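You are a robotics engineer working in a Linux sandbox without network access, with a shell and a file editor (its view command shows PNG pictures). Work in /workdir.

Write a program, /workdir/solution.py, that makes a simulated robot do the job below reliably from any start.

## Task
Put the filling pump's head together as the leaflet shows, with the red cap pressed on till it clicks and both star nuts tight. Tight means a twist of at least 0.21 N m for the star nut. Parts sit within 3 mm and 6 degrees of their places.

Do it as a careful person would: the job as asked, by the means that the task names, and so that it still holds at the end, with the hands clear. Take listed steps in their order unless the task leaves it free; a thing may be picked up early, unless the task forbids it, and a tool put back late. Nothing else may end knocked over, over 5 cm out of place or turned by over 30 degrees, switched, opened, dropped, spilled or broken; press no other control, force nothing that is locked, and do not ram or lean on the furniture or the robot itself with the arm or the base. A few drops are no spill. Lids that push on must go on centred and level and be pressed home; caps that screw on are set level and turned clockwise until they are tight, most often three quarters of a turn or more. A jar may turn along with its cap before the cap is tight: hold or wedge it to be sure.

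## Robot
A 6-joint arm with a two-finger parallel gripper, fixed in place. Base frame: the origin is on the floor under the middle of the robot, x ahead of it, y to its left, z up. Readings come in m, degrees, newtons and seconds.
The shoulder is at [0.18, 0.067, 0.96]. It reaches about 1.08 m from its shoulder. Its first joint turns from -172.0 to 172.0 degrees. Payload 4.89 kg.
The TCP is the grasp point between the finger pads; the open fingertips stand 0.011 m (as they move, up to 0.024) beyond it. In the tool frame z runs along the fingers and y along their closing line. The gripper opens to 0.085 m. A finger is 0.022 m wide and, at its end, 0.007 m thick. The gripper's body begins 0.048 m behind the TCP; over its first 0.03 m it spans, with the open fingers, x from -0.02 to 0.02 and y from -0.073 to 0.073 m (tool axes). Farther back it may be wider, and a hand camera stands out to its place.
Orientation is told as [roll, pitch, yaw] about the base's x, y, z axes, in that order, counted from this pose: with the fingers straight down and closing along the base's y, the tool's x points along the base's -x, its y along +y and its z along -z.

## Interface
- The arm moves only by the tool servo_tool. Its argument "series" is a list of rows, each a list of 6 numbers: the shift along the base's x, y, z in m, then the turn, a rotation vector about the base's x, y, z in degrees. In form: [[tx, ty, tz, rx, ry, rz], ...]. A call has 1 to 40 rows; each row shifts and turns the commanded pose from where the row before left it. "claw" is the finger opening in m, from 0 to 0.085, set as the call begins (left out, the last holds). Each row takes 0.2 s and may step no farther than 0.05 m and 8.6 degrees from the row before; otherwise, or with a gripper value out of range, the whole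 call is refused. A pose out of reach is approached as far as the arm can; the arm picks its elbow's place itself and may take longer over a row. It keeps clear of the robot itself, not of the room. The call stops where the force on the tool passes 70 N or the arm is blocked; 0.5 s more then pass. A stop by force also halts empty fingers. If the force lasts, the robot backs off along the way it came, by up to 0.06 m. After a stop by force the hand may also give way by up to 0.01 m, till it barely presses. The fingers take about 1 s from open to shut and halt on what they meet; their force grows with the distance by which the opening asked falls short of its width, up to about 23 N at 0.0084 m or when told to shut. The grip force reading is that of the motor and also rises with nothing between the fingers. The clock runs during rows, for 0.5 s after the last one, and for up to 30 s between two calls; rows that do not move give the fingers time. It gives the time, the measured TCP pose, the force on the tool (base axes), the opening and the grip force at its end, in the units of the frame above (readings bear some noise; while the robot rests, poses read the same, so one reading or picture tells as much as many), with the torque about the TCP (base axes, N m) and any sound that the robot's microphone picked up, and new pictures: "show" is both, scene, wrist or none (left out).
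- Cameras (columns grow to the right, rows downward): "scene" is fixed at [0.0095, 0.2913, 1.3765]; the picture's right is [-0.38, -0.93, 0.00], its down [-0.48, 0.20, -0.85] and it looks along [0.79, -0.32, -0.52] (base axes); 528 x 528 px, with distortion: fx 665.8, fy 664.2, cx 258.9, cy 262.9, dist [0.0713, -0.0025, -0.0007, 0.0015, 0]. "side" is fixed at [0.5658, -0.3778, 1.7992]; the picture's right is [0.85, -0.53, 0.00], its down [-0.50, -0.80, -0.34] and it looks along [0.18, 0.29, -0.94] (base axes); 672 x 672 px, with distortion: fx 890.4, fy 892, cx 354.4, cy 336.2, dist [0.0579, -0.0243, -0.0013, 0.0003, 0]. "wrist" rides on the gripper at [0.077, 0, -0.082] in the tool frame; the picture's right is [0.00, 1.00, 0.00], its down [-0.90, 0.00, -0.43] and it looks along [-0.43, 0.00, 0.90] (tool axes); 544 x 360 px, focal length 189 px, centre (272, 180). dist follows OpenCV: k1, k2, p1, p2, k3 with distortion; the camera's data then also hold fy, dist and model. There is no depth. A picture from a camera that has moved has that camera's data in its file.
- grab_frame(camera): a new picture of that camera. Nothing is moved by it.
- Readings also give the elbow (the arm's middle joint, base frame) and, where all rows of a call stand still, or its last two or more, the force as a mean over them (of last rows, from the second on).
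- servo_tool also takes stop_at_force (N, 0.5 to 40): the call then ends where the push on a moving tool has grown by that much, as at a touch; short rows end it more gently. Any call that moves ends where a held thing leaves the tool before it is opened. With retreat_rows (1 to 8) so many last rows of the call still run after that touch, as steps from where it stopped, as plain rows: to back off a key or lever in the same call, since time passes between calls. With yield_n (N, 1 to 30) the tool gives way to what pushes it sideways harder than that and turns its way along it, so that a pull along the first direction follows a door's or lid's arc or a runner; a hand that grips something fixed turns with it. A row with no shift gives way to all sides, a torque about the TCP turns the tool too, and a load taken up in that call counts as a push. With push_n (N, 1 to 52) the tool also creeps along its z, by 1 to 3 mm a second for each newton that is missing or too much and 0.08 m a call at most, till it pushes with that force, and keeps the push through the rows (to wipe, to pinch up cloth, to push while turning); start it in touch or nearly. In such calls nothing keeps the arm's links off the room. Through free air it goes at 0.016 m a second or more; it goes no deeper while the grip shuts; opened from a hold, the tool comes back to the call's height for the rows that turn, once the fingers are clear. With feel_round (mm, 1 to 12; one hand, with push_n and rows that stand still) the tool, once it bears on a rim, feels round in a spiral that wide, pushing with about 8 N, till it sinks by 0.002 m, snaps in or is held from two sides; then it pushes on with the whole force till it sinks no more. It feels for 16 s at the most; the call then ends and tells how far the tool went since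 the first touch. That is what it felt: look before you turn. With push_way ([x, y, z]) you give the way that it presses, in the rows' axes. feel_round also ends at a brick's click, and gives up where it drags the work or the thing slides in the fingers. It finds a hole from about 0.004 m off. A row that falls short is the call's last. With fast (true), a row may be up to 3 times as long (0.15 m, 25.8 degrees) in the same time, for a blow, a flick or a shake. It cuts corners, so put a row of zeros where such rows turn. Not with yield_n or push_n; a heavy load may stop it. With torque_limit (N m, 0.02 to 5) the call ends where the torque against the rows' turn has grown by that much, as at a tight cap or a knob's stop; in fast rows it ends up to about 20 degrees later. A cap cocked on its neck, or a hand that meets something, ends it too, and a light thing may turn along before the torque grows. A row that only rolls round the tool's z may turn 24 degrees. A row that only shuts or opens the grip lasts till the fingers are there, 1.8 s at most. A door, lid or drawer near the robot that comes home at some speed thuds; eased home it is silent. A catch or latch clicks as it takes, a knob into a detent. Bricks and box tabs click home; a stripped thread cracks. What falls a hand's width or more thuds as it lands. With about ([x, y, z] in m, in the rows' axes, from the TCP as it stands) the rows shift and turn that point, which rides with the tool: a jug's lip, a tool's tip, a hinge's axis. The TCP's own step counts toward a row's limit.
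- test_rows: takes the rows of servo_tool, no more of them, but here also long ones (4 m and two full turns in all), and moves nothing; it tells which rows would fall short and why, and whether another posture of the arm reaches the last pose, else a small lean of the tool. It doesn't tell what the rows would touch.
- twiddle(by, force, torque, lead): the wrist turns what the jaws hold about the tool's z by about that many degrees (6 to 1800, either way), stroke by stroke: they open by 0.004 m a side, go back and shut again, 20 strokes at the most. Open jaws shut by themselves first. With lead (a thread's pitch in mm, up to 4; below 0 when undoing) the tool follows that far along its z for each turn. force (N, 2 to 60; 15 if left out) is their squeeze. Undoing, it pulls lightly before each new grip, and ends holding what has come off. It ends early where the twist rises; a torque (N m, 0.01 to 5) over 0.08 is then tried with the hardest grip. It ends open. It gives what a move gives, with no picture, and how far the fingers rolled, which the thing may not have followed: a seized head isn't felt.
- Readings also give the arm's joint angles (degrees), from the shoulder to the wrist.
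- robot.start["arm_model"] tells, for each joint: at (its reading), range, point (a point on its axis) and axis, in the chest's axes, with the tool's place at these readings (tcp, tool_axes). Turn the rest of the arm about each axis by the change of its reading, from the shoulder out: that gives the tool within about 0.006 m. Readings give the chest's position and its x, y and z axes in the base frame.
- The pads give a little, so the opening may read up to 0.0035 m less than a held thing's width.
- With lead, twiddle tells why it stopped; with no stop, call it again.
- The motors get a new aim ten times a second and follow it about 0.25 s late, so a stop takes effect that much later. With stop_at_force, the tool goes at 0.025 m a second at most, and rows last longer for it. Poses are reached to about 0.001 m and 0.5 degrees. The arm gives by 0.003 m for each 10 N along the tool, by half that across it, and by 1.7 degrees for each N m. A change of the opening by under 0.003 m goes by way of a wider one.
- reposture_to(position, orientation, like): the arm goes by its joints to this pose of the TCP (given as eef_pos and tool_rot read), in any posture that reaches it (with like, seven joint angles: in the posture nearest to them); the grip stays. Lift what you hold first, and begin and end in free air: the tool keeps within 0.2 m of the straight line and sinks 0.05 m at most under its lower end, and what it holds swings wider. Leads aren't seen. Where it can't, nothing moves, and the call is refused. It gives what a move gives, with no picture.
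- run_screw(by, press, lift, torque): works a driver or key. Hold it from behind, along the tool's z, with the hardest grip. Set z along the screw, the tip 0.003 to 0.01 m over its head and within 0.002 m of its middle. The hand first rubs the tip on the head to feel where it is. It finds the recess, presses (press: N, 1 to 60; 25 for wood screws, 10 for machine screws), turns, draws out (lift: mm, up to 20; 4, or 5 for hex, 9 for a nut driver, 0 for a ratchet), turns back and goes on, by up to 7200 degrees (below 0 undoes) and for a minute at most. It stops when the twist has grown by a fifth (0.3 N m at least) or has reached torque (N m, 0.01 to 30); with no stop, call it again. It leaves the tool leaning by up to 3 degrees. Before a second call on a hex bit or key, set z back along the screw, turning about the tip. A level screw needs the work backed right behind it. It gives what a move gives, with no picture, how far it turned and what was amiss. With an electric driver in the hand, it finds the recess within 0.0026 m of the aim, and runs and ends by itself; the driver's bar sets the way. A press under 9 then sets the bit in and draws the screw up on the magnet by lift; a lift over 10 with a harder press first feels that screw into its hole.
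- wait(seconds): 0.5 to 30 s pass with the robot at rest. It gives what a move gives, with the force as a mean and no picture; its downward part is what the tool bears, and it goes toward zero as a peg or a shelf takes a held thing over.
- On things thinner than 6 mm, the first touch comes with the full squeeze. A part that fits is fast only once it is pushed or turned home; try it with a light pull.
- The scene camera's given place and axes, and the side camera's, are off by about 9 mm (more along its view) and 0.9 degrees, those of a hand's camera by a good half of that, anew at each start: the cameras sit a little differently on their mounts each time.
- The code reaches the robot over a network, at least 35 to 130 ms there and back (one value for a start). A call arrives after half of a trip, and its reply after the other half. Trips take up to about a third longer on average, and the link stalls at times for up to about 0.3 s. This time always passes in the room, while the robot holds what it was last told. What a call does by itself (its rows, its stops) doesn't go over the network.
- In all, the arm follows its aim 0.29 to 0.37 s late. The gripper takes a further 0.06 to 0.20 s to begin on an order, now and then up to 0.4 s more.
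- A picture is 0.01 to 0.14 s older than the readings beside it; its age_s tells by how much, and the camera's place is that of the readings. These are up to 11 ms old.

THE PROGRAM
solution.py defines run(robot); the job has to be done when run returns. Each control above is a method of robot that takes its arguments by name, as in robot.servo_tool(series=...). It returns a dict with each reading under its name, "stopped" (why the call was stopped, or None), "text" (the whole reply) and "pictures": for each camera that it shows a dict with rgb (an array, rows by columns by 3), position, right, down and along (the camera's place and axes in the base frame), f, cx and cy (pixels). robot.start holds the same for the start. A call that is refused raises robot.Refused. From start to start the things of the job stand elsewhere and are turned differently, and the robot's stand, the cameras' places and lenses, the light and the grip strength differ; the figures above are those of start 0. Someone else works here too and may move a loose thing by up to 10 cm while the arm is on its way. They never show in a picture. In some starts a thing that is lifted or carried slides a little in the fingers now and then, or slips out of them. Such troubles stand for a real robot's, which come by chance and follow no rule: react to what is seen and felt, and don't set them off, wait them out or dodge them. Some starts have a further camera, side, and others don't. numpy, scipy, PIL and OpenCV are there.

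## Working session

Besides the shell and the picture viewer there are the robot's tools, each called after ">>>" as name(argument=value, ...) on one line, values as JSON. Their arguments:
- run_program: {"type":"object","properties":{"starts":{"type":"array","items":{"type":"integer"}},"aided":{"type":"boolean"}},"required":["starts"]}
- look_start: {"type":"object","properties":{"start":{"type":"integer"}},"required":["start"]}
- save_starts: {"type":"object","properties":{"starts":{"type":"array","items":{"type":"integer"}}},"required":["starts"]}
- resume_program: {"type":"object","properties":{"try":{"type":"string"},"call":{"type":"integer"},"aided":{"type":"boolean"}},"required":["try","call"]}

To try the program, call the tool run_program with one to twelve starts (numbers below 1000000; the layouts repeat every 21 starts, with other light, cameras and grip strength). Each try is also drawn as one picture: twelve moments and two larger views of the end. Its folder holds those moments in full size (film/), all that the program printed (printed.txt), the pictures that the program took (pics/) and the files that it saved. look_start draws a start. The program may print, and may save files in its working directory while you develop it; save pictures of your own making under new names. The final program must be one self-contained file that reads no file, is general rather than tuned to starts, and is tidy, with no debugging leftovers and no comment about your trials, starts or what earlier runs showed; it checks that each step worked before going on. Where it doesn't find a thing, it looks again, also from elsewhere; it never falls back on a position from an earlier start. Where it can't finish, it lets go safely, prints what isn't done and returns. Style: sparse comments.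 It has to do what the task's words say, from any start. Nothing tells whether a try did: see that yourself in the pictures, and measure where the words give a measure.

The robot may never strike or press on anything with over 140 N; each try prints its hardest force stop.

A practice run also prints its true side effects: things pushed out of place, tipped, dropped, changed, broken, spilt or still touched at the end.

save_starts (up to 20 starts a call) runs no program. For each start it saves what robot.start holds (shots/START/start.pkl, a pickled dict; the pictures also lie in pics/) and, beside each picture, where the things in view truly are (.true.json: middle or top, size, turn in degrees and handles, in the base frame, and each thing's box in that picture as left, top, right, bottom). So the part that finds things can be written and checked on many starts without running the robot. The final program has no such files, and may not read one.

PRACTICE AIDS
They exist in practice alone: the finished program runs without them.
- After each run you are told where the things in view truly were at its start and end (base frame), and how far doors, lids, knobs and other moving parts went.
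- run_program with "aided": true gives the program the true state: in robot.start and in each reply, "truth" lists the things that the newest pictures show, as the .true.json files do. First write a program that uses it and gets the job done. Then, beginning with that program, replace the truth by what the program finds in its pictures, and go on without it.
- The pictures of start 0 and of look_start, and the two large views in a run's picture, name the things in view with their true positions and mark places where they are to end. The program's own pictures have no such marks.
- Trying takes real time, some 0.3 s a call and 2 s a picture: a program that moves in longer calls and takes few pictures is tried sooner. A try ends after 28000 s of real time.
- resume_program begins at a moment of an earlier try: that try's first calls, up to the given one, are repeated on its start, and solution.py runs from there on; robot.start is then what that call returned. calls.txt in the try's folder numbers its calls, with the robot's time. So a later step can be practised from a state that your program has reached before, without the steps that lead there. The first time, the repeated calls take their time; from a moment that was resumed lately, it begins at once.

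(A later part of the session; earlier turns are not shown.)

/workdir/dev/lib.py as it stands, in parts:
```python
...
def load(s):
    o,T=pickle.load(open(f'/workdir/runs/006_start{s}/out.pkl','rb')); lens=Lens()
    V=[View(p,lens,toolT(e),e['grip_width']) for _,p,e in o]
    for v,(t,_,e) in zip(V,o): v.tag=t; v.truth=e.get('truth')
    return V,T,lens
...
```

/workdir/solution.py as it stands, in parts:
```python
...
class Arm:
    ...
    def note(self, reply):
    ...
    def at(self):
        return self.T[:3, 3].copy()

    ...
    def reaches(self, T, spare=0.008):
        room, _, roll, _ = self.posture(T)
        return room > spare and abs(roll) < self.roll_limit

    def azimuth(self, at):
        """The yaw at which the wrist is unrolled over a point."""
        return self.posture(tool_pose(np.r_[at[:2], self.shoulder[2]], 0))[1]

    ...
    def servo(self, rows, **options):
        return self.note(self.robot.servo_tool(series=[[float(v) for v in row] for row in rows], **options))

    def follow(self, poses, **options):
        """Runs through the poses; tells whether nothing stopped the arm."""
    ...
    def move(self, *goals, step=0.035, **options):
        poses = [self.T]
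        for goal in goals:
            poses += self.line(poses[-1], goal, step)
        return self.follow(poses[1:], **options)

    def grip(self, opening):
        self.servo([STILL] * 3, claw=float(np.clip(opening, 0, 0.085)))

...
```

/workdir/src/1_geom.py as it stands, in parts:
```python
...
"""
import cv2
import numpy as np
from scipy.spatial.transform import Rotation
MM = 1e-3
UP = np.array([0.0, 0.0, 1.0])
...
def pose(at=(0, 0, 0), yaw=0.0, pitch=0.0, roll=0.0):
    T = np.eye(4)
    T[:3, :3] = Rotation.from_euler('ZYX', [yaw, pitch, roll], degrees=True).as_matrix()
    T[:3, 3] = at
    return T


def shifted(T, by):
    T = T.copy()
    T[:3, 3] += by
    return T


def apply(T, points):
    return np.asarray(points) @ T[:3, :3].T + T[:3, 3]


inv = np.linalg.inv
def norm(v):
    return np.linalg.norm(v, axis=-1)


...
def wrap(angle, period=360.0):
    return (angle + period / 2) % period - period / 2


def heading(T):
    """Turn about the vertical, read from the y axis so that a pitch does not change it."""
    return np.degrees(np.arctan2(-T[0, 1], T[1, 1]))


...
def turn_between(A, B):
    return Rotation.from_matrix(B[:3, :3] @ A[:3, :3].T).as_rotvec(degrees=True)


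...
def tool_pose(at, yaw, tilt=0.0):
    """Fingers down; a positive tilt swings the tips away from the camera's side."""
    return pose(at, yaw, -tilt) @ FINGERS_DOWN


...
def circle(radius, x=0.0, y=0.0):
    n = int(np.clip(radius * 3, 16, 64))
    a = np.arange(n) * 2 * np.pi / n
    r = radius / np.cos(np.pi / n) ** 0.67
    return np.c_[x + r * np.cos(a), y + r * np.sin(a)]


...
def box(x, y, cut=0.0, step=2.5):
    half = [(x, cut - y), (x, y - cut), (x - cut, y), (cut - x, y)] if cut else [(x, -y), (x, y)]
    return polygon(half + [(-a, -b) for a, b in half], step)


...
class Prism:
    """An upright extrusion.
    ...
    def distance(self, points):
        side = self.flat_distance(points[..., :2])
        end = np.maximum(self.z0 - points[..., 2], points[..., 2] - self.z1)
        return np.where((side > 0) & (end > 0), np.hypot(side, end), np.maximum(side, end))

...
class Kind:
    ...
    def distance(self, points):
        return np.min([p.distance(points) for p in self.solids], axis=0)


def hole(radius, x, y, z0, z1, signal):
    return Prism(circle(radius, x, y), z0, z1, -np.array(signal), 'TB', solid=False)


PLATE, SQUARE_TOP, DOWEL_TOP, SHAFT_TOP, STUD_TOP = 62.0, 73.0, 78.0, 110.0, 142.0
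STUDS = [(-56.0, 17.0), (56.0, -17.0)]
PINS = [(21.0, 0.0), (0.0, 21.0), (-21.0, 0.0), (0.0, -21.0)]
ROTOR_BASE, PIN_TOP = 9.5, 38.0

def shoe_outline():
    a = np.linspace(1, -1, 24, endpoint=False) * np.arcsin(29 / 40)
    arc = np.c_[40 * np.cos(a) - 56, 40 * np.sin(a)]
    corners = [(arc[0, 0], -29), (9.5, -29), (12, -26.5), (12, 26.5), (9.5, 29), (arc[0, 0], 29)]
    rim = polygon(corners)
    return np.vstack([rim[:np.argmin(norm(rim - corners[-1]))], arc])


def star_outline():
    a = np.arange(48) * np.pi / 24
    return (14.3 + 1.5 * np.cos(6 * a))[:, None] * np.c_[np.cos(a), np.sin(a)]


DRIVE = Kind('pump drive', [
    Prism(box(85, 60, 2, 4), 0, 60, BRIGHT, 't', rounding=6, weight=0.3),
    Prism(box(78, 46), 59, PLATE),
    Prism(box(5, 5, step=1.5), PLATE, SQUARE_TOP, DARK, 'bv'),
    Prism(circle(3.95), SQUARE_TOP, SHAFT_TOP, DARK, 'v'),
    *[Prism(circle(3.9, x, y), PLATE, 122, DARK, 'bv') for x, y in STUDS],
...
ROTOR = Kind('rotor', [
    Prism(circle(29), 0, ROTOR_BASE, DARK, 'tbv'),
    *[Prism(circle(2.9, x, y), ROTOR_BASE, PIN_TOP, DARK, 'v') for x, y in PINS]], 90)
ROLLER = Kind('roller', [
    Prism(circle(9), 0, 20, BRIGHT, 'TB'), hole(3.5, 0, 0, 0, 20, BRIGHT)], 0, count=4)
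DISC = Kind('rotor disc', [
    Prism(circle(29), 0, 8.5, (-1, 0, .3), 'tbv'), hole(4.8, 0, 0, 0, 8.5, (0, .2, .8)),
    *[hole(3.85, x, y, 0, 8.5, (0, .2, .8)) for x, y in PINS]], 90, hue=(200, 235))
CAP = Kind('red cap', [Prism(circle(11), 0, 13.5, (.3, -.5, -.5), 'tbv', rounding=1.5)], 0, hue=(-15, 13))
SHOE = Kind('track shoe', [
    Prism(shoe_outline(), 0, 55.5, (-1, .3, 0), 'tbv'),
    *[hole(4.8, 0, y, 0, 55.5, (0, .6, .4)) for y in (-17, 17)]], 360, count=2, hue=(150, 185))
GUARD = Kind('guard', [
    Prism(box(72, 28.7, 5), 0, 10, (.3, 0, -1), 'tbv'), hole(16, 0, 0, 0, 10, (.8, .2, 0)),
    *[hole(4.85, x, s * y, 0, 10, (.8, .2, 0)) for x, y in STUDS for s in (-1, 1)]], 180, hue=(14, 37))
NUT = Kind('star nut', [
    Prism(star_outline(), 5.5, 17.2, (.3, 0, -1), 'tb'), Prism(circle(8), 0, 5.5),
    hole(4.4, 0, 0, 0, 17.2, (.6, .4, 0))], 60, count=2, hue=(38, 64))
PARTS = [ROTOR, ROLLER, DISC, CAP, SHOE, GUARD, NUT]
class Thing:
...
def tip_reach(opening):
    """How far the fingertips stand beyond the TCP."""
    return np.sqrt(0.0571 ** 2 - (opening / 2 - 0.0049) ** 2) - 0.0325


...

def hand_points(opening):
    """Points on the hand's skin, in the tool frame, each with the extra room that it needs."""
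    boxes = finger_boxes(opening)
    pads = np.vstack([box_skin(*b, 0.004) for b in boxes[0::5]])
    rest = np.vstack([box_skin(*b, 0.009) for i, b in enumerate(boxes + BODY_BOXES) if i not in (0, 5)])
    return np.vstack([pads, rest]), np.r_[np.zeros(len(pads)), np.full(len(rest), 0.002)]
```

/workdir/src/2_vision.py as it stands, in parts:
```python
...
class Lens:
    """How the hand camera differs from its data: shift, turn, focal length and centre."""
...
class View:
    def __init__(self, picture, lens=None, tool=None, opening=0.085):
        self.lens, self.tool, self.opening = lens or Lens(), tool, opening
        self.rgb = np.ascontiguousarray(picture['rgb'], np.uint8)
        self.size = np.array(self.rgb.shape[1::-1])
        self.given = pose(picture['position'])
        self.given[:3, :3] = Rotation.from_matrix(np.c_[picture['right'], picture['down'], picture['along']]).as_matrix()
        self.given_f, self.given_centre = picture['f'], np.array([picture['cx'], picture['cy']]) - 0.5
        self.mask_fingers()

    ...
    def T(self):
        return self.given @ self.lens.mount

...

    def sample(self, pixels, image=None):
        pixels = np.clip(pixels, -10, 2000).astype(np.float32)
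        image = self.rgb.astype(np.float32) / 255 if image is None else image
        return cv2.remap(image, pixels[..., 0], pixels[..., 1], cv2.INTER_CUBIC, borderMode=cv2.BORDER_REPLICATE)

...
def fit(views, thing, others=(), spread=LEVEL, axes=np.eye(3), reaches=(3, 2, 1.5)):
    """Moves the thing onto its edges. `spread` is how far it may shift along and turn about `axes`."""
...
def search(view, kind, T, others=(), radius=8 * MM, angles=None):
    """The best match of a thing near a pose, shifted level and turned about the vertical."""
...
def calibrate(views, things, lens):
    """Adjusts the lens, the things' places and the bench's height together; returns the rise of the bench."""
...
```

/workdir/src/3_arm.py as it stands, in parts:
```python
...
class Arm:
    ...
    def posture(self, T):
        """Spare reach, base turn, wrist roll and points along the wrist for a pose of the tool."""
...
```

View /workdir/start0/pics/000_side.png

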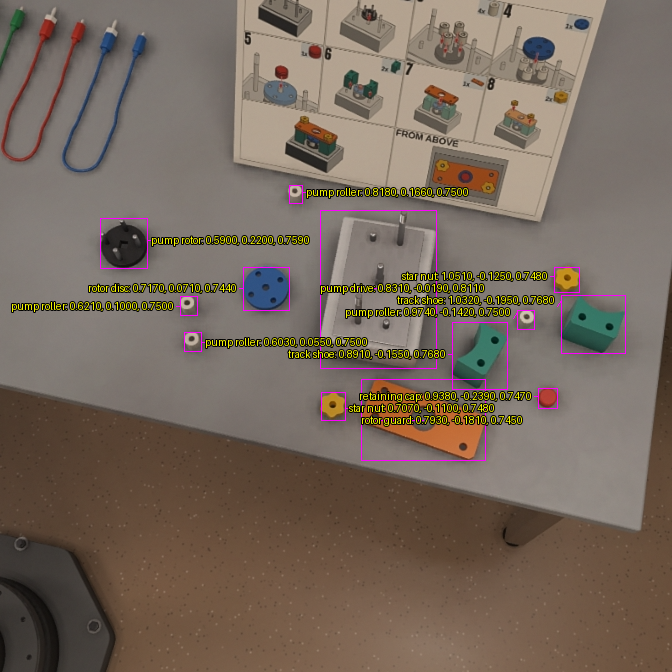

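View /workdir/start0/pics/000_scene.png

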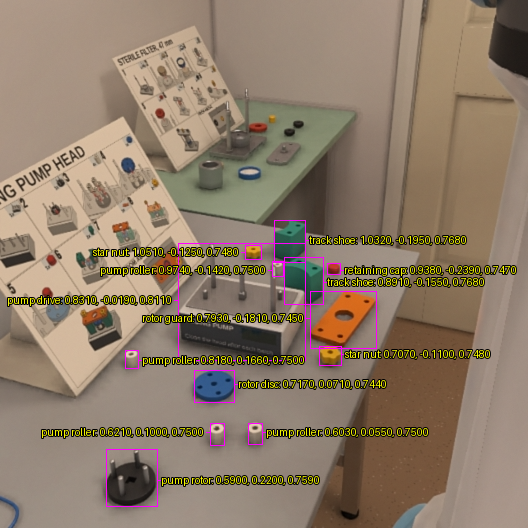

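```bash
cd /workdir && python t.py && cat shots/2/pics/000_side.true.json | head -c 3000
```

```text
0 True [0.831, -0.019] 0.77 [('roller', 0.925), ('shoe', 0.991), ('cap', 0.91), ('nut', 0.999)] gap guard 35 span 0.34 []
1 True [0.457, -0.65] 0.76 [('cap', 0.918), ('nut', 1.0)] gap roller 43 span 0.36 []
2 True [0.52, -0.438] 0.64 [('shoe', 0.927)] gap roller 30 span 0.32 []
3 True [0.556, -0.521] 0.72 [('shoe', 1.005)] gap roller 38 span 0.37 []
4 True [0.456, -0.581] 0.70 [('shoe', 0.98), ('shoe', 0.919)] gap guard 37 span 0.34 [([0.741, -0.487], -90.0)]
5 True [0.396, -0.565] 0.66 [] gap roller 61 span 0.32 []
6 True [0.509, -0.585] 0.74 [('cap', 0.918), ('nut', 0.904)] gap shoe 37 span 0.27 []
7 True [0.479, -0.617] 0.75 [('roller', 0.95), ('cap', 0.974)] gap shoe 22 span 0.39 []
8 True [0.465, -0.69] 0.80 [('shoe', 0.993), ('shoe', 0.964), ('cap', 0.9), ('nut', 0.914)] gap cap 28 span 0.33 []
9 True [0.448, -0.492] 0.63 [] gap guard 32 span 0.34 []
10 True [0.806, -0.159] 0.76 [('roller', 0.909), ('shoe', 0.992), ('shoe', 0.925), ('cap', 0.919)] gap guard 31 span 0.31 []
11 True [0.442, -0.658] 0.76 [('shoe', 0.932), ('shoe', 1.042), ('nut', 0.995)] gap guard 64 span 0.31 []
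12 True [0.445, -0.656] 0.76 [('shoe', 0.921), ('shoe', 0.936), ('nut', 0.999)] gap roller 30 span 0.37 []
13 True [0.437, -0.586] 0.70 [('shoe', 0.93)] gap guard 29 span 0.33 [([0.699, -0.493], -80.0)]
14 True [0.682, -0.024] 0.62 [] gap shoe 31 span 0.31 [([0.931, -0.223], -142.0)]
15 True [0.824, -0.099] 0.77 [('shoe', 0.948), ('nut', 1.027)] gap cap 46 span 0.33 []
16 True [0.517, -0.6] 0.75 [('shoe', 0.955), ('cap', 0.944)] gap nut 32 span 0.33 []
17 True [0.646, -0.395] 0.71 [] gap guard 32 span 0.31 []
18 True [0.39, 0.665] 0.74 [('shoe', 0.927)] gap shoe 15 span 0.31 []
19 True [0.541, -0.589] 0.76 [('shoe', 0.952)] gap shoe 26 span 0.37 []
20 True [0.475, -0.529] 0.67 [] gap rotor 27 span 0.29 []
21 True [0.831, -0.019] 0.77 [('roller', 0.925), ('shoe', 0.991), ('cap', 0.91), ('nut', 0.999)] gap guard 35 span 0.34 []
22 True [0.457, -0.65] 0.76 [('cap', 0.918), ('nut', 1.0)] gap roller 43 span 0.36 []
23 True [0.52, -0.437] 0.63 [('shoe', 0.927)] gap roller 31 span 0.32 []
42 True [0.831, -0.019] 0.77 [('roller', 0.925), ('shoe', 0.991), ('cap', 0.91), ('nut', 0.999)] gap guard 35 span 0.34 []
43 True [0.457, -0.65] 0.76 [('cap', 0.918), ('nut', 1.0)] gap roller 43 span 0.36 []
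44 True [0.52, -0.437] 0.63 [('shoe', 0.927)] gap roller 31 span 0.32 []
100 True [0.517, -0.601] 0.76 [('shoe', 0.955), ('cap', 0.944)] gap nut 31 span 0.33 []
1000 True [0.437, -0.586] 0.70 [('shoe', 0.929)] gap guard 29 span 0.33 []
5001 True [0.556, -0.521] 0.72 [('shoe', 1.005)] gap roller 38 span 0.37 []
77777 True [0.682, -0.024] 0.62 [] gap shoe 31 span 0.31 [([0.931, -0.223], -142.0)]
123456 True [0.39, 0.665] 0.74 [('shoe', 0.927)] gap shoe 15 span 0.31 []
{"time_s": 0.0, "things": [{"name": "pump drive", "centre": [0.52, -0.438, 0.811], "size": [0.17, 0.12, 0.142], "yaw": -91.0, "tilt": 0, "foot_top_z": [0.74, 0.882], "box": [252, 235, 415, 372]}, {"name": "pump rotor", "centre": [0.388, -0.212, 0.759], "size": [0.058, 0.058, 0.038], "yaw": -53.0, "tilt": 0, "foot_top_z": [0.74, 0.778], "box": [149, 438, 200, 489]}, {"name": "pump roller", "centre": [0.344, -0.426, 0.75], "size": [0.018, 0.018, 0.02], "yaw": -127.0, "tilt": 0, "foot_top_z": [0.74, 0.76], "box": [354, 443, 370, 459]}, {"name": "pump roller", "centre": [0.59, -0.561, 0.75], "size": [0.018, 0.018, 0.02], "yaw": 10.0, "tilt": 0, "foot_top_z": [0.74, 0.76], "box": [407, 221, 423, 240]}, {"name": "pump roller", "centre": [0.33, -0.628, 0.75], "size": [0.018, 0.018, 0.02], "yaw": -28.0, "tilt": 0, "foot_top_z": [0.74, 0.76], "box": [522, 409, 540, 427]}, {"name": "pump roller", "centre": [0.397, -0.444, 0.75], "size": [0.018, 0.018, 0.02], "yaw": -38.0, "tilt": 0, "foot_top_z": [0.74, 0.76], "box": [358, 394, 373, 412]}, {"name": "rotor disc", "centre": [0.654, -0.254, 0.744], "size": [0.058, 0.058, 0.009], "yaw": 62.0, "tilt": 0, "foot_top_z": [0.74, 0.749], "box": [138, 223, 186, 269]}, {"name": "track shoe", "centre": [0.617, -0.638, 0.768], "size": [0.038, 0.058, 0.056], "yaw": 100.0, "tilt": 0,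 "foot_top_z": [0.74, 0.796], "box": [444, 155, 498, 224]}, {"name": "track shoe", "centre": [0.616, -0.742, 0.768], "size": [0.038, 0.058, 0.056], "yaw": -10.0, "tilt": 0, "foot_top_z": [0.74, 0.796], "box": [522, 144, 582, 196]}, {"name": "rotor guard", "centre": [0.404, -0.568, 0.745], "size": [0.144, 0.058, 0.01], "yaw": -92.0, "tilt": 0, "foot_top_z": [0.74, 0.75], "box": [401, 336, 527, 409]}, {"name": "retaining cap", "centre": [0.441, -0.729, 0.747], "size": [0.022, 0.022, 0.014], "yaw": 152.0, "tilt": 0, "foot_top_z": [0.74, 0.753], "box": [572, 299, 592, 319]}, {"name": "star nut", "centre": [0.517, -0.656, 0.748], "size": [0.032, 0.028, 0.017], "yaw": -26.0, "tilt": 0, "foot_top_z": [0.74, 0.757], "box": [493, 252, 519, 280]}, {"name": "star nut", "centre": [0.518, -0.73, 0.748], "size": [0.032, 0.028, 0.017], "yaw": 0.0, "tilt": 0, "foot_top_z": [0.74, 0.757], "box": [550, 236, 578, 263]}, {"name": "red source line", "centre": [0.705, 0.024, 0.743], "corners": [[0.619, 0.037, 0.742], [0.619, 0.005, 0.742], [0.808, 0.003, 0.746], [0.802, 0.047, 0.747]], "top_z": 0.747}, {"name": "blue source line", "centre": [0.705, -0.065, 0.743], "corners": [[0.624, -0.045, 0.742], [0.626, -0.085, 0.742], [0.808, -0.087, 0.746], [0.802, -0.043, 0.747]], "top_z": 0.747, "box": [-3, 166, 34, 316]}, {"name": "red line plug", "centre": [0.831, 0.003, 0.746], "size": [0.015, 0.013, 0.035], "yaw": -90.0, "tilt": 90, "foot_top_z": [0.74, 0.753]}]}
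```

```bash
cd /workdir/dev && cat > a1.py <<'E'
from lib import *
st=pickle.load(open('../shots/2/start.pkl','rb'))
print(st['arm_model']); print([k for k in st])
class R: start=st
a=Arm(R); print(a.shoulder,a.side_step,a.hand_length,a.wrist_step,a.stretch,a.roll_limit)
for z in (.76,.8,.9,.95):
  o=[]
  for tilt in (0,10,20,30,40,50):
    r=max(r for r in np.arange(.7,1.3,.002) if a.posture(tool_pose((.06+r,0,z),0,tilt))[0]>.008)
    o.append((tilt,round(r,3),a.posture(tool_pose((.06+r,0,z),0,tilt))[3][:,2].min().round(3)))
  print(z,np.array(o).tolist())
print(len(hand_points(.03)[0]))
E
python a1.py; ls ../runs; ls ../runs/006_start5 ../runs/006_start5/film; head -20 ../runs/006_start5/calls.txt
```

```text
{'at': [-15.05, -0.58, 0.0, 100.12, 99.54, 90.0, -15.05], 'range': [[-170.0, 170.0], [-95.0, 112.0], [0.0, 0.0], [2.0, 164.0], [-66.0, 273.0], [-170.0, 170.0], [-175.0, 175.0]], 'point': [[0.06, 0.0, 0.0], [0.0958, 0.1333, 0.0], [0.0958, 0.1333, 0.0], [0.0577, 0.0079, 0.425], [0.431, -0.0925, 0.36], [0.464, 0.0302, 0.36], [0.5605, 0.0042, 0.26]], 'axis': [[0.0, 0.0, 1.0], [0.2596, 0.9657, 0.0], [0.0, 0.0, 0.0], [0.2596, 0.9657, 0.0], [-0.2596, -0.9657, 0.0], [-0.9657, 0.2596, 0.0], [0.0, 0.0, -1.0]], 'slides': [False, False, False, False, False, False, False], 'tcp': [0.5605, 0.0042, 0.118], 'tool_axes': [[-1.0, 0.0, 0.0], [0.0, 1.0, 0.0], [0.0, 0.0, -1.0]]}
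['stopped', 'text', 't', 'eef_pos', 'tool_rot', 'contact_force', 'wrist_torque', 'grip_width', 'finger_force', 'joint angles', 'elbow', 'chest position', 'chest axes', 'pictures', 'arm_model']
[0.06 0.   0.96] 0.13404254000000002 0.242 0.09995483000000001 0.8170007445337464 165.0
0.76 [[0.0, 0.916, 1.002], [10.0, 0.958, 0.981], [20.0, 0.994, 0.954], [30.0, 1.024, 0.92], [40.0, 1.046, 0.882], [50.0, 1.06, 0.839]]
0.8 [[0.0, 0.914, 1.042], [10.0, 0.956, 1.021], [20.0, 0.994, 0.994], [30.0, 1.026, 0.96], [40.0, 1.05, 0.922], [50.0, 1.064, 0.879]]
0.9 [[0.0, 0.898, 1.142], [10.0, 0.942, 1.121], [20.0, 0.984, 1.094], [30.0, 1.02, 1.06], [40.0, 1.048, 1.022], [50.0, 1.068, 0.979]]
0.95 [[0.0, 0.884, 1.192], [10.0, 0.93, 1.171], [20.0, 0.974, 1.144], [30.0, 1.012, 1.11], [40.0, 1.044, 1.072], [50.0, 1.066, 1.029]]
2344
002_start20
003_start2
004_start2
006_start0
006_start1
006_start10
006_start11
006_start14
006_start17
006_start18
006_start19
006_start20
006_start3
006_start5
006_start7
../runs/006_start5:
calls.txt
film
film.png
out.pkl
pics
printed.txt
solution.py

../runs/006_start5/film:
00_0s.png
01_7s.png
02_15s.png
03_23s.png
04_28s.png
05_37s.png
06_37s.png
07_42s.png
08_48s.png
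09_57s.png
10_62s.png
11_62s.png
1 1.1 s servo_tool
2 4.7 s servo_tool
3 4.8 s grab_frame
4 7.1 s servo_tool
5 7.1 s grab_frame
6 9.0 s servo_tool
7 9.1 s grab_frame
8 12.0 s servo_tool
9 12.1 s grab_frame
10 14.9 s servo_tool
11 15.0 s grab_frame
12 18.5 s servo_tool
13 18.6 s grab_frame
14 22.7 s servo_tool
15 22.8 s grab_frame
16 24.4 s servo_tool
17 24.5 s grab_frame
18 27.8 s servo_tool
19 27.9 s grab_frame
20 31.1 s servo_tool
```

View /workdir/runs/006_start5/film.png

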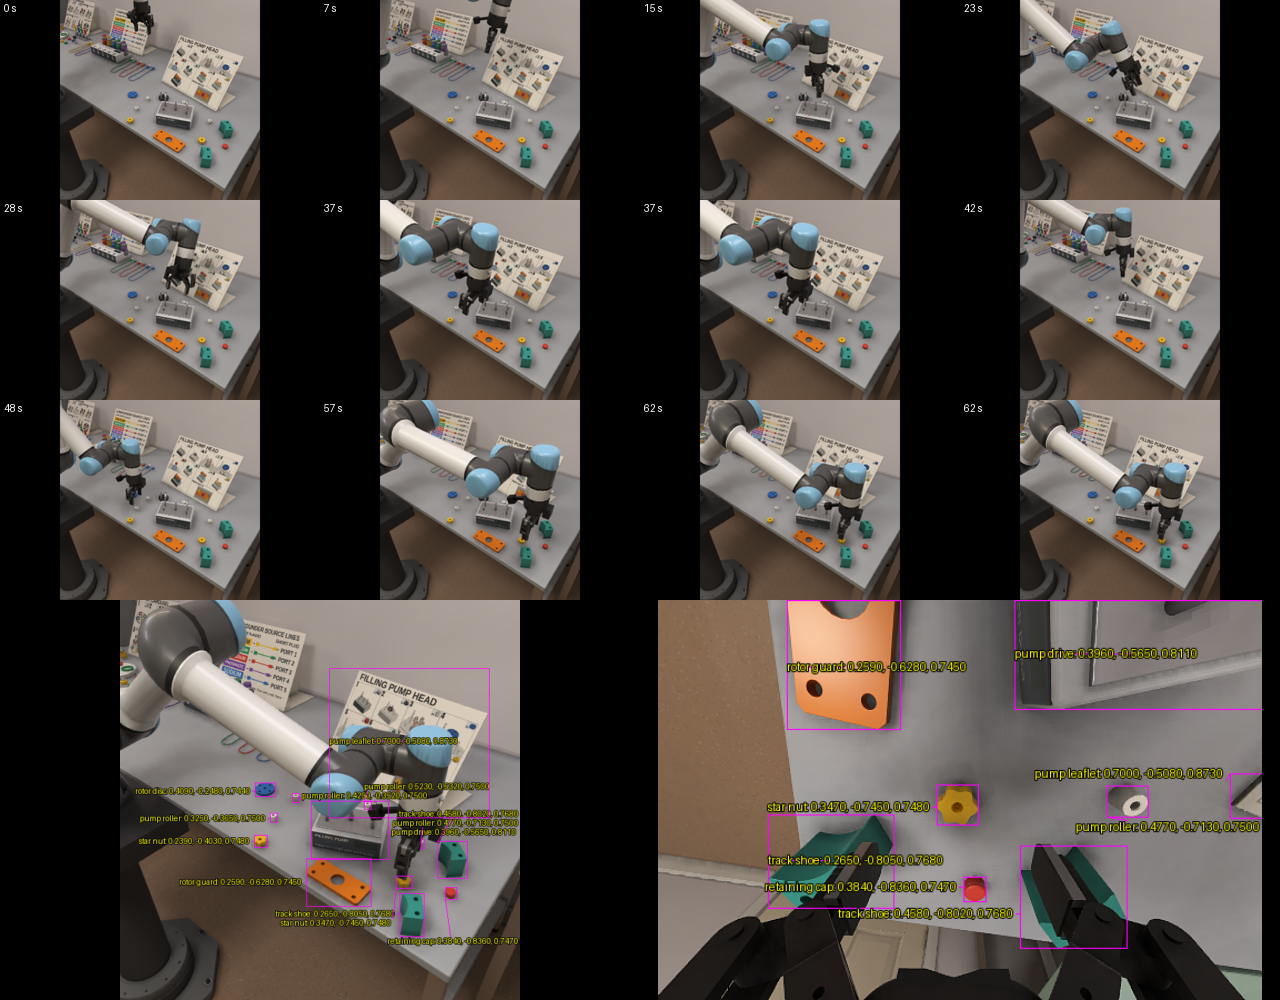

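```bash
cd /workdir && python - <<'E'
import re
p='src/1_geom.py'; s=open(p).read()
s=s.replace("import cv2\nimport numpy","from functools import lru_cache\n\nimport cv2\nimport numpy")
s=s.replace("Prism(circle(29), 0, ROTOR_BASE,","Prism(circle(28.9), 0, ROTOR_BASE,")
s=s.replace("ROTOR_BASE, PIN_TOP = 9.5, 38.0","ROTOR_BASE, PIN_TOP = 9.8, 38.0")
s=s.replace("Prism(circle(29), 0, 8.5, (-1, 0, .3), 'tbv'), hole(4.8, 0, 0, 0, 8.5, (0, .2, .8)),\n    *[hole(3.85, x, y, 0, 8.5,","Prism(circle(28.9), 0, 8.8, (-1, 0, .3), 'tbv'), hole(4.65, 0, 0, 0, 8.8, (0, .2, .8)),\n    *[hole(3.7, x, y, 0, 8.8,")
s=s.replace("Prism(circle(11), 0, 13.5,","Prism(circle(10.9), 0, 13.3,")
s=s.replace("Prism(shoe_outline(), 0, 55.5,","Prism(shoe_outline(), 0, 56,").replace("hole(4.8, 0, y, 0, 55.5,","hole(4.6, 0, y, 0, 56,")
s=s.replace("Prism(box(72, 28.7, 5), 0, 10, (.3, 0, -1), 'tbv'), hole(16, 0, 0, 0, 10, (.8, .2, 0)),\n    *[hole(4.85, x, s * y, 0, 10,","Prism(box(72, 28.9, 5), 0, 9.7, (.3, 0, -1), 'tbv'), hole(15.8, 0, 0, 0, 9.7, (.8, .2, 0)),\n    *[hole(4.65, x, s * y, 0, 9.7,")
s=s.replace("Prism(star_outline(), 5.5, 17.2, (.3, 0, -1), 'tb')","Prism(star_outline(), 5.5, 16.8, (.58, .21, -.79), 'tb')").replace("hole(4.4, 0, 0, 0, 17.2,","hole(4.3, 0, 0, 0, 16.8,")
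s=s.replace("def hand_points(opening):","@lru_cache(None)\ndef hand_points(opening):")
open(p,'w').write(s)
p='src/2_vision.py'; s=open(p).read()
s=s.replace("""    def sample(self, pixels, image=None):
        pixels = np.clip(pixels, -10, 2000).astype(np.float32)
        image = self.rgb.astype(np.float32) / 255 if image is None else image
""","""    def sample(self, pixels, image=None):
        pixels = np.clip(pixels, -10, 2000).astype(np.float32)
        image = self.colour if image is None else image
""").replace("        self.size = np.array(self.rgb","        self.colour = self.rgb.astype(np.float32) / 255\n        self.size = np.array(self.rgb")
open(p,'w').write(s)
E
cat > dev/x1.py <<'E'


import pickle
NAMES={'pump drive':DRIVE,'pump rotor':ROTOR,'pump roller':ROLLER,'rotor disc':DISC,'retaining cap':CAP,'track shoe':SHOE,'rotor guard':GUARD,'star nut':NUT}
LOG=open('log.txt','w'); OUT=[]
np.set_printoptions(suppress=True,linewidth=200,precision=2)
def log(*a): print(*a,file=LOG,flush=True)
def run(robot):
    try: run2(robot)
    finally: pickle.dump(OUT,open('out.pkl','wb'))
def run2(robot):
    arm=Arm(robot); lens=Lens(); th=[]
    for t in robot.start['truth']:
        if t['name'] in NAMES:
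            P=pose([*t['centre'][:2],.74],t['yaw'])
            if t['name']=='track shoe': P=P@pose((.0075,0,0))
            th.append(Thing(NAMES[t['name']],P))
    drive=[t for t in th if t.kind is DRIVE][0]
    def look(tag=''):
        d=robot.grab_frame(camera='wrist'); OUT.append((tag,d['pictures']['wrist'],{**{k:v for k,v in arm.reply.items() if k!='pictures'},'truth':d.get('truth')}))
        return View(d['pictures']['wrist'],lens,arm.T,arm.opening)
    def rep(tag):
        r=arm.reply; log('  ',tag,'t',r['t'],'at',apply(inv(drive.T),arm.at)*1000,'F',arm.force,'M',arm.torque,'w %.1f'%(arm.opening*1000),r['finger_force'],r['stopped'],{k:v for k,v in r.items() if k not in ('stopped','text','t','eef_pos','tool_rot','contact_force','wrist_torque','grip_width','finger_force','joint angles','elbow','truth','pictures') and 'joints' not in k})
    c=drive.T[:3,3]*[1,1,0]; az=arm.azimuth(c); cal=[]
    arm.move(shifted(arm.T,(0,0,1.05-arm.at[2])))
    for dy,z,tilt in ((0,.97,0),(-75,.92,0),(-150,.92,0),(-75,.93,-25),(0,.93,25),(75,.92,-20),(150,.92,0)):
        arm.move(tool_pose(c+z*UP,az+dy,tilt)); cal.append(look('cal'))
    rise=calibrate(cal,th,lens); bench=.74+rise; log('rise',rise,lens.error); OUT.append(('lens',lens.error,drive.T.copy()))
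    def travel(G,**o):
        arm.move(shifted(arm.T,(0,0,max(0,.93-arm.at[2]))),shifted(G,(0,0,max(0,.93-G[2,3]))),G,**o)
    def settle(G):
        for i in range(5):
            e=G[:3,3]-arm.at
            log('     settle',e*1000,turn_between(arm.T,G))
            if norm(e[:2])<.35*MM and norm(turn_between(arm.T,G))<.6: break
            arm.follow([G])
    def put(kind,seat,entry,width,tipz,place_yaw,gx=0):
        th_=min((t for t in th if t.kind is kind and t.T[2,3]<bench+.01),key=lambda t:norm(t.middle-drive.middle))
        log(kind.name)
        # grasp whose tool yaw at the seat is place_yaw (drive frame)
        opts=[]
        sym=kind.symmetry or 10
        def near(y,at): return abs(wrap(y-arm.azimuth(at)))
        place_yaw=min((heading(drive.T)+place_yaw,heading(drive.T)+place_yaw+180),key=lambda y:near(y,seat[:3,3]))
        rel=place_yaw-heading(seat)
        def clear(G):
            P=apply(G,hand_points(round(width+.012,3))[0]); return min(t.distance(P).min() for t in th if t is not th_)
        for k in range(int(360/sym)):
            G=tool_pose((gx,0,tipz*MM+tip_reach(width)),rel+k*sym); W=th_.T@G
            if arm.reaches(W): opts.append((min(clear(W),.01)-near(heading(W),W[:3,3])*1e-5,k,G))
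        sc,k,G=max(opts,key=lambda o:o[0]); seat=seat@pose(yaw=-k*sym); log('  clear',sc)
        travel(shifted(th_.T@G,(0,0,kind.height+.025)),claw=width+.012)
        v=look('pre '+kind.name); new=search(v,kind,th_.T,[t for t in th if t is not th_],angles=[0.]); log('  refit',(new.T-th_.T)[:3,3]*1000,wrap(heading(new.T)-heading(th_.T)),new.score)
        if kind.symmetry==0: new.T[:3,:3]=th_.T[:3,:3]
        th_.T=new.T
        arm.move(th_.T@G,step=.015); settle(th_.T@G); rep('down')
        arm.grip(0); rep('closed'); v=look('closed '+kind.name)
        H=inv(arm.T)@th_.T; H[1,3]=0
        travel(shifted(seat,(0,0,entry*MM+bench+.008-seat[2,3]))@inv(H)); rep('hover')
        v=look('hover '+kind.name); th_.T=arm.T@H
        fit([v],th_,[t for t in th if t is not th_],spread=[2*MM,.5*MM,.3*MM,.005,.01,.05],axes=arm.T[:3,:3])
        H2=inv(arm.T)@th_.T; log('  in hand',(H2-H)[:3,3]*1000,turn_between(H,H2),th_.score); OUT.append(('H',H,H2))
        G=shifted(seat,(0,0,entry*MM+bench+.003-seat[2,3]))@inv(H2)
        arm.move(G); settle(G)
        goal=seat@inv(H2)
        d=arm.at[2]-goal[2,3]+.003; n=int(np.ceil(d/.004))
        arm.servo([[0,0,-d/n,0,0,0]]*n,stop_at_force=8); rep('inserted'); log('  left %.1f'%((arm.at[2]-goal[2,3])*1000),(goal[:3,3]-arm.at)*1000)
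        look('in '+kind.name); th_.T=arm.T@H2
        return th_,width
    def release(width):
        arm.grip(width+.008); rep('open'); arm.move(shifted(arm.T,(0,0,.92-arm.at[2]))); rep('up')
    D=drive.T
    rotor,w=put(ROTOR,D@pose((0,0,PLATE*MM)),SHAFT_TOP,.058,1.5,-17); release(w)
    vs=[look('rotor')]; arm.move(tool_pose(arm.at,heading(arm.T)+70*np.sign(wrap(az-heading(arm.T))))); vs.append(look('rotor'))
    rotor.T=D@pose((0,0,PLATE*MM)); fit(vs,rotor,th); log('rotor',(inv(D)@rotor.T)[:3,3]*1000,heading(inv(D)@rotor.T),rotor.score)
    for i,(x,y) in enumerate(PINS):
        t,w=put(ROLLER,rotor.T@pose((x*MM,y*MM,ROTOR_BASE*MM)),PLATE+PIN_TOP,.018,7,90*i+heading(inv(D)@rotor.T)); release(w-.003); look('after roller')
    t,w=put(DISC,rotor.T@pose((0,0,.0298)),SHAFT_TOP,.058,1.5,-17); release(w); look('after disc')
    t,w=put(CAP,D@pose((0,0,.100)),SHAFT_TOP,.022,3,-17)
    for i in range(8):
        arm.servo([[0,0,-.001,0,0,0]]*2); rep('press'); log(arm.reply['text'][:400])
        if abs(arm.force[2])>40: break
    release(w); look('after cap')
    for a in (0,180):
        t,w=put(SHOE,D@pose(yaw=a)@pose((.056,0,PLATE*MM)),STUD_TOP,.058,34,0,-.005); release(w); look('after shoe')
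    t,w=put(GUARD,D@pose((0,0,.118)),STUD_TOP,.058,1.5,0); release(w); look('after guard')
    for x,y in STUDS:
        t,w=put(NUT,D@pose((x*MM,y*MM,.128)),STUD_TOP,.0275,6,0)
        for i in range(3):
            arm.note(robot.twiddle(by=720,lead=1.25,torque=.3)); rep('twiddle'); log(arm.reply['text'][:900]); look('tw')
        release(w); look('after nut')
E
cat src/[1-3]*.py dev/x1.py > solution.py
```

```text
(no output)
```

>>> run_program(starts=[5], aided=true)

```text
start 5: the program ran to its end; ended at 506 s after 280 calls; force stops 0; side effects: none; picture: runs/007_start5/film.png
truly, at the start (base frame, m): pump drive middle [0.396, -0.565, 0.811], turned -67.0 degrees; pump rotor middle [0.498, -0.411, 0.759], turned -2.0 degrees; pump roller middle [0.325, -0.365, 0.75], turned 67.0 degrees; pump roller middle [0.429, -0.352, 0.75], turned 14.0 degrees; pump roller middle [0.477, -0.713, 0.75], turned 86.0 degrees; pump roller middle [0.523, -0.532, 0.75], turned -29.0 degrees; rotor disc middle [0.409, -0.248, 0.744], turned -3.0 degrees; track shoe middle [0.265, -0.805, 0.768], turned -58.0 degrees; track shoe middle [0.458, -0.802, 0.768], turned -45.0 degrees; rotor guard middle [0.259, -0.628, 0.745], turned -91.0 degrees; retaining cap middle [0.384, -0.836, 0.747], turned 24.0 degrees; star nut middle [0.347, -0.745, 0.748], turned -56.0 degrees; star nut middle [0.239, -0.403, 0.748], turned 39.0 degrees; blue source line middle [0.605, -0.115, 0.743]; blue line plug middle [0.732, -0.137, 0.746], turned -90.0 degrees; red source line middle [0.605, -0.025, 0.743]
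truly, at the end (base frame, m): pump drive middle [0.391, -0.571, 0.811], turned -73.0 degrees; pump rotor middle [0.391, -0.57, 0.821], turned -73.0 degrees; pump roller middle [0.385, -0.55, 0.822], turned 68.0 degrees; pump roller middle [0.371, -0.576, 0.822], turned -87.0 degrees; pump roller middle [0.411, -0.564, 0.822], turned -5.0 degrees; pump roller middle [0.397, -0.59, 0.822], turned -47.0 degrees; rotor disc middle [0.402, -0.426, 0.744], turned -45.0 degrees; track shoe middle [0.256, -0.289, 0.759], turned 94.0 degrees; track shoe middle [0.478, -0.81, 0.769], turned -50.0 degrees; rotor guard middle [0.514, -0.568, 0.745], turned -65.0 degrees; retaining cap middle [0.391, -0.571, 0.848], turned 48.0 degrees; star nut middle [0.343, -0.417, 0.748], turned -14.0 degrees; star nut middle [0.404, -0.619, 0.816], turned -72.0 degrees; pump leaflet middle [0.7, -0.508, 0.873], turned -99.0 degrees
```

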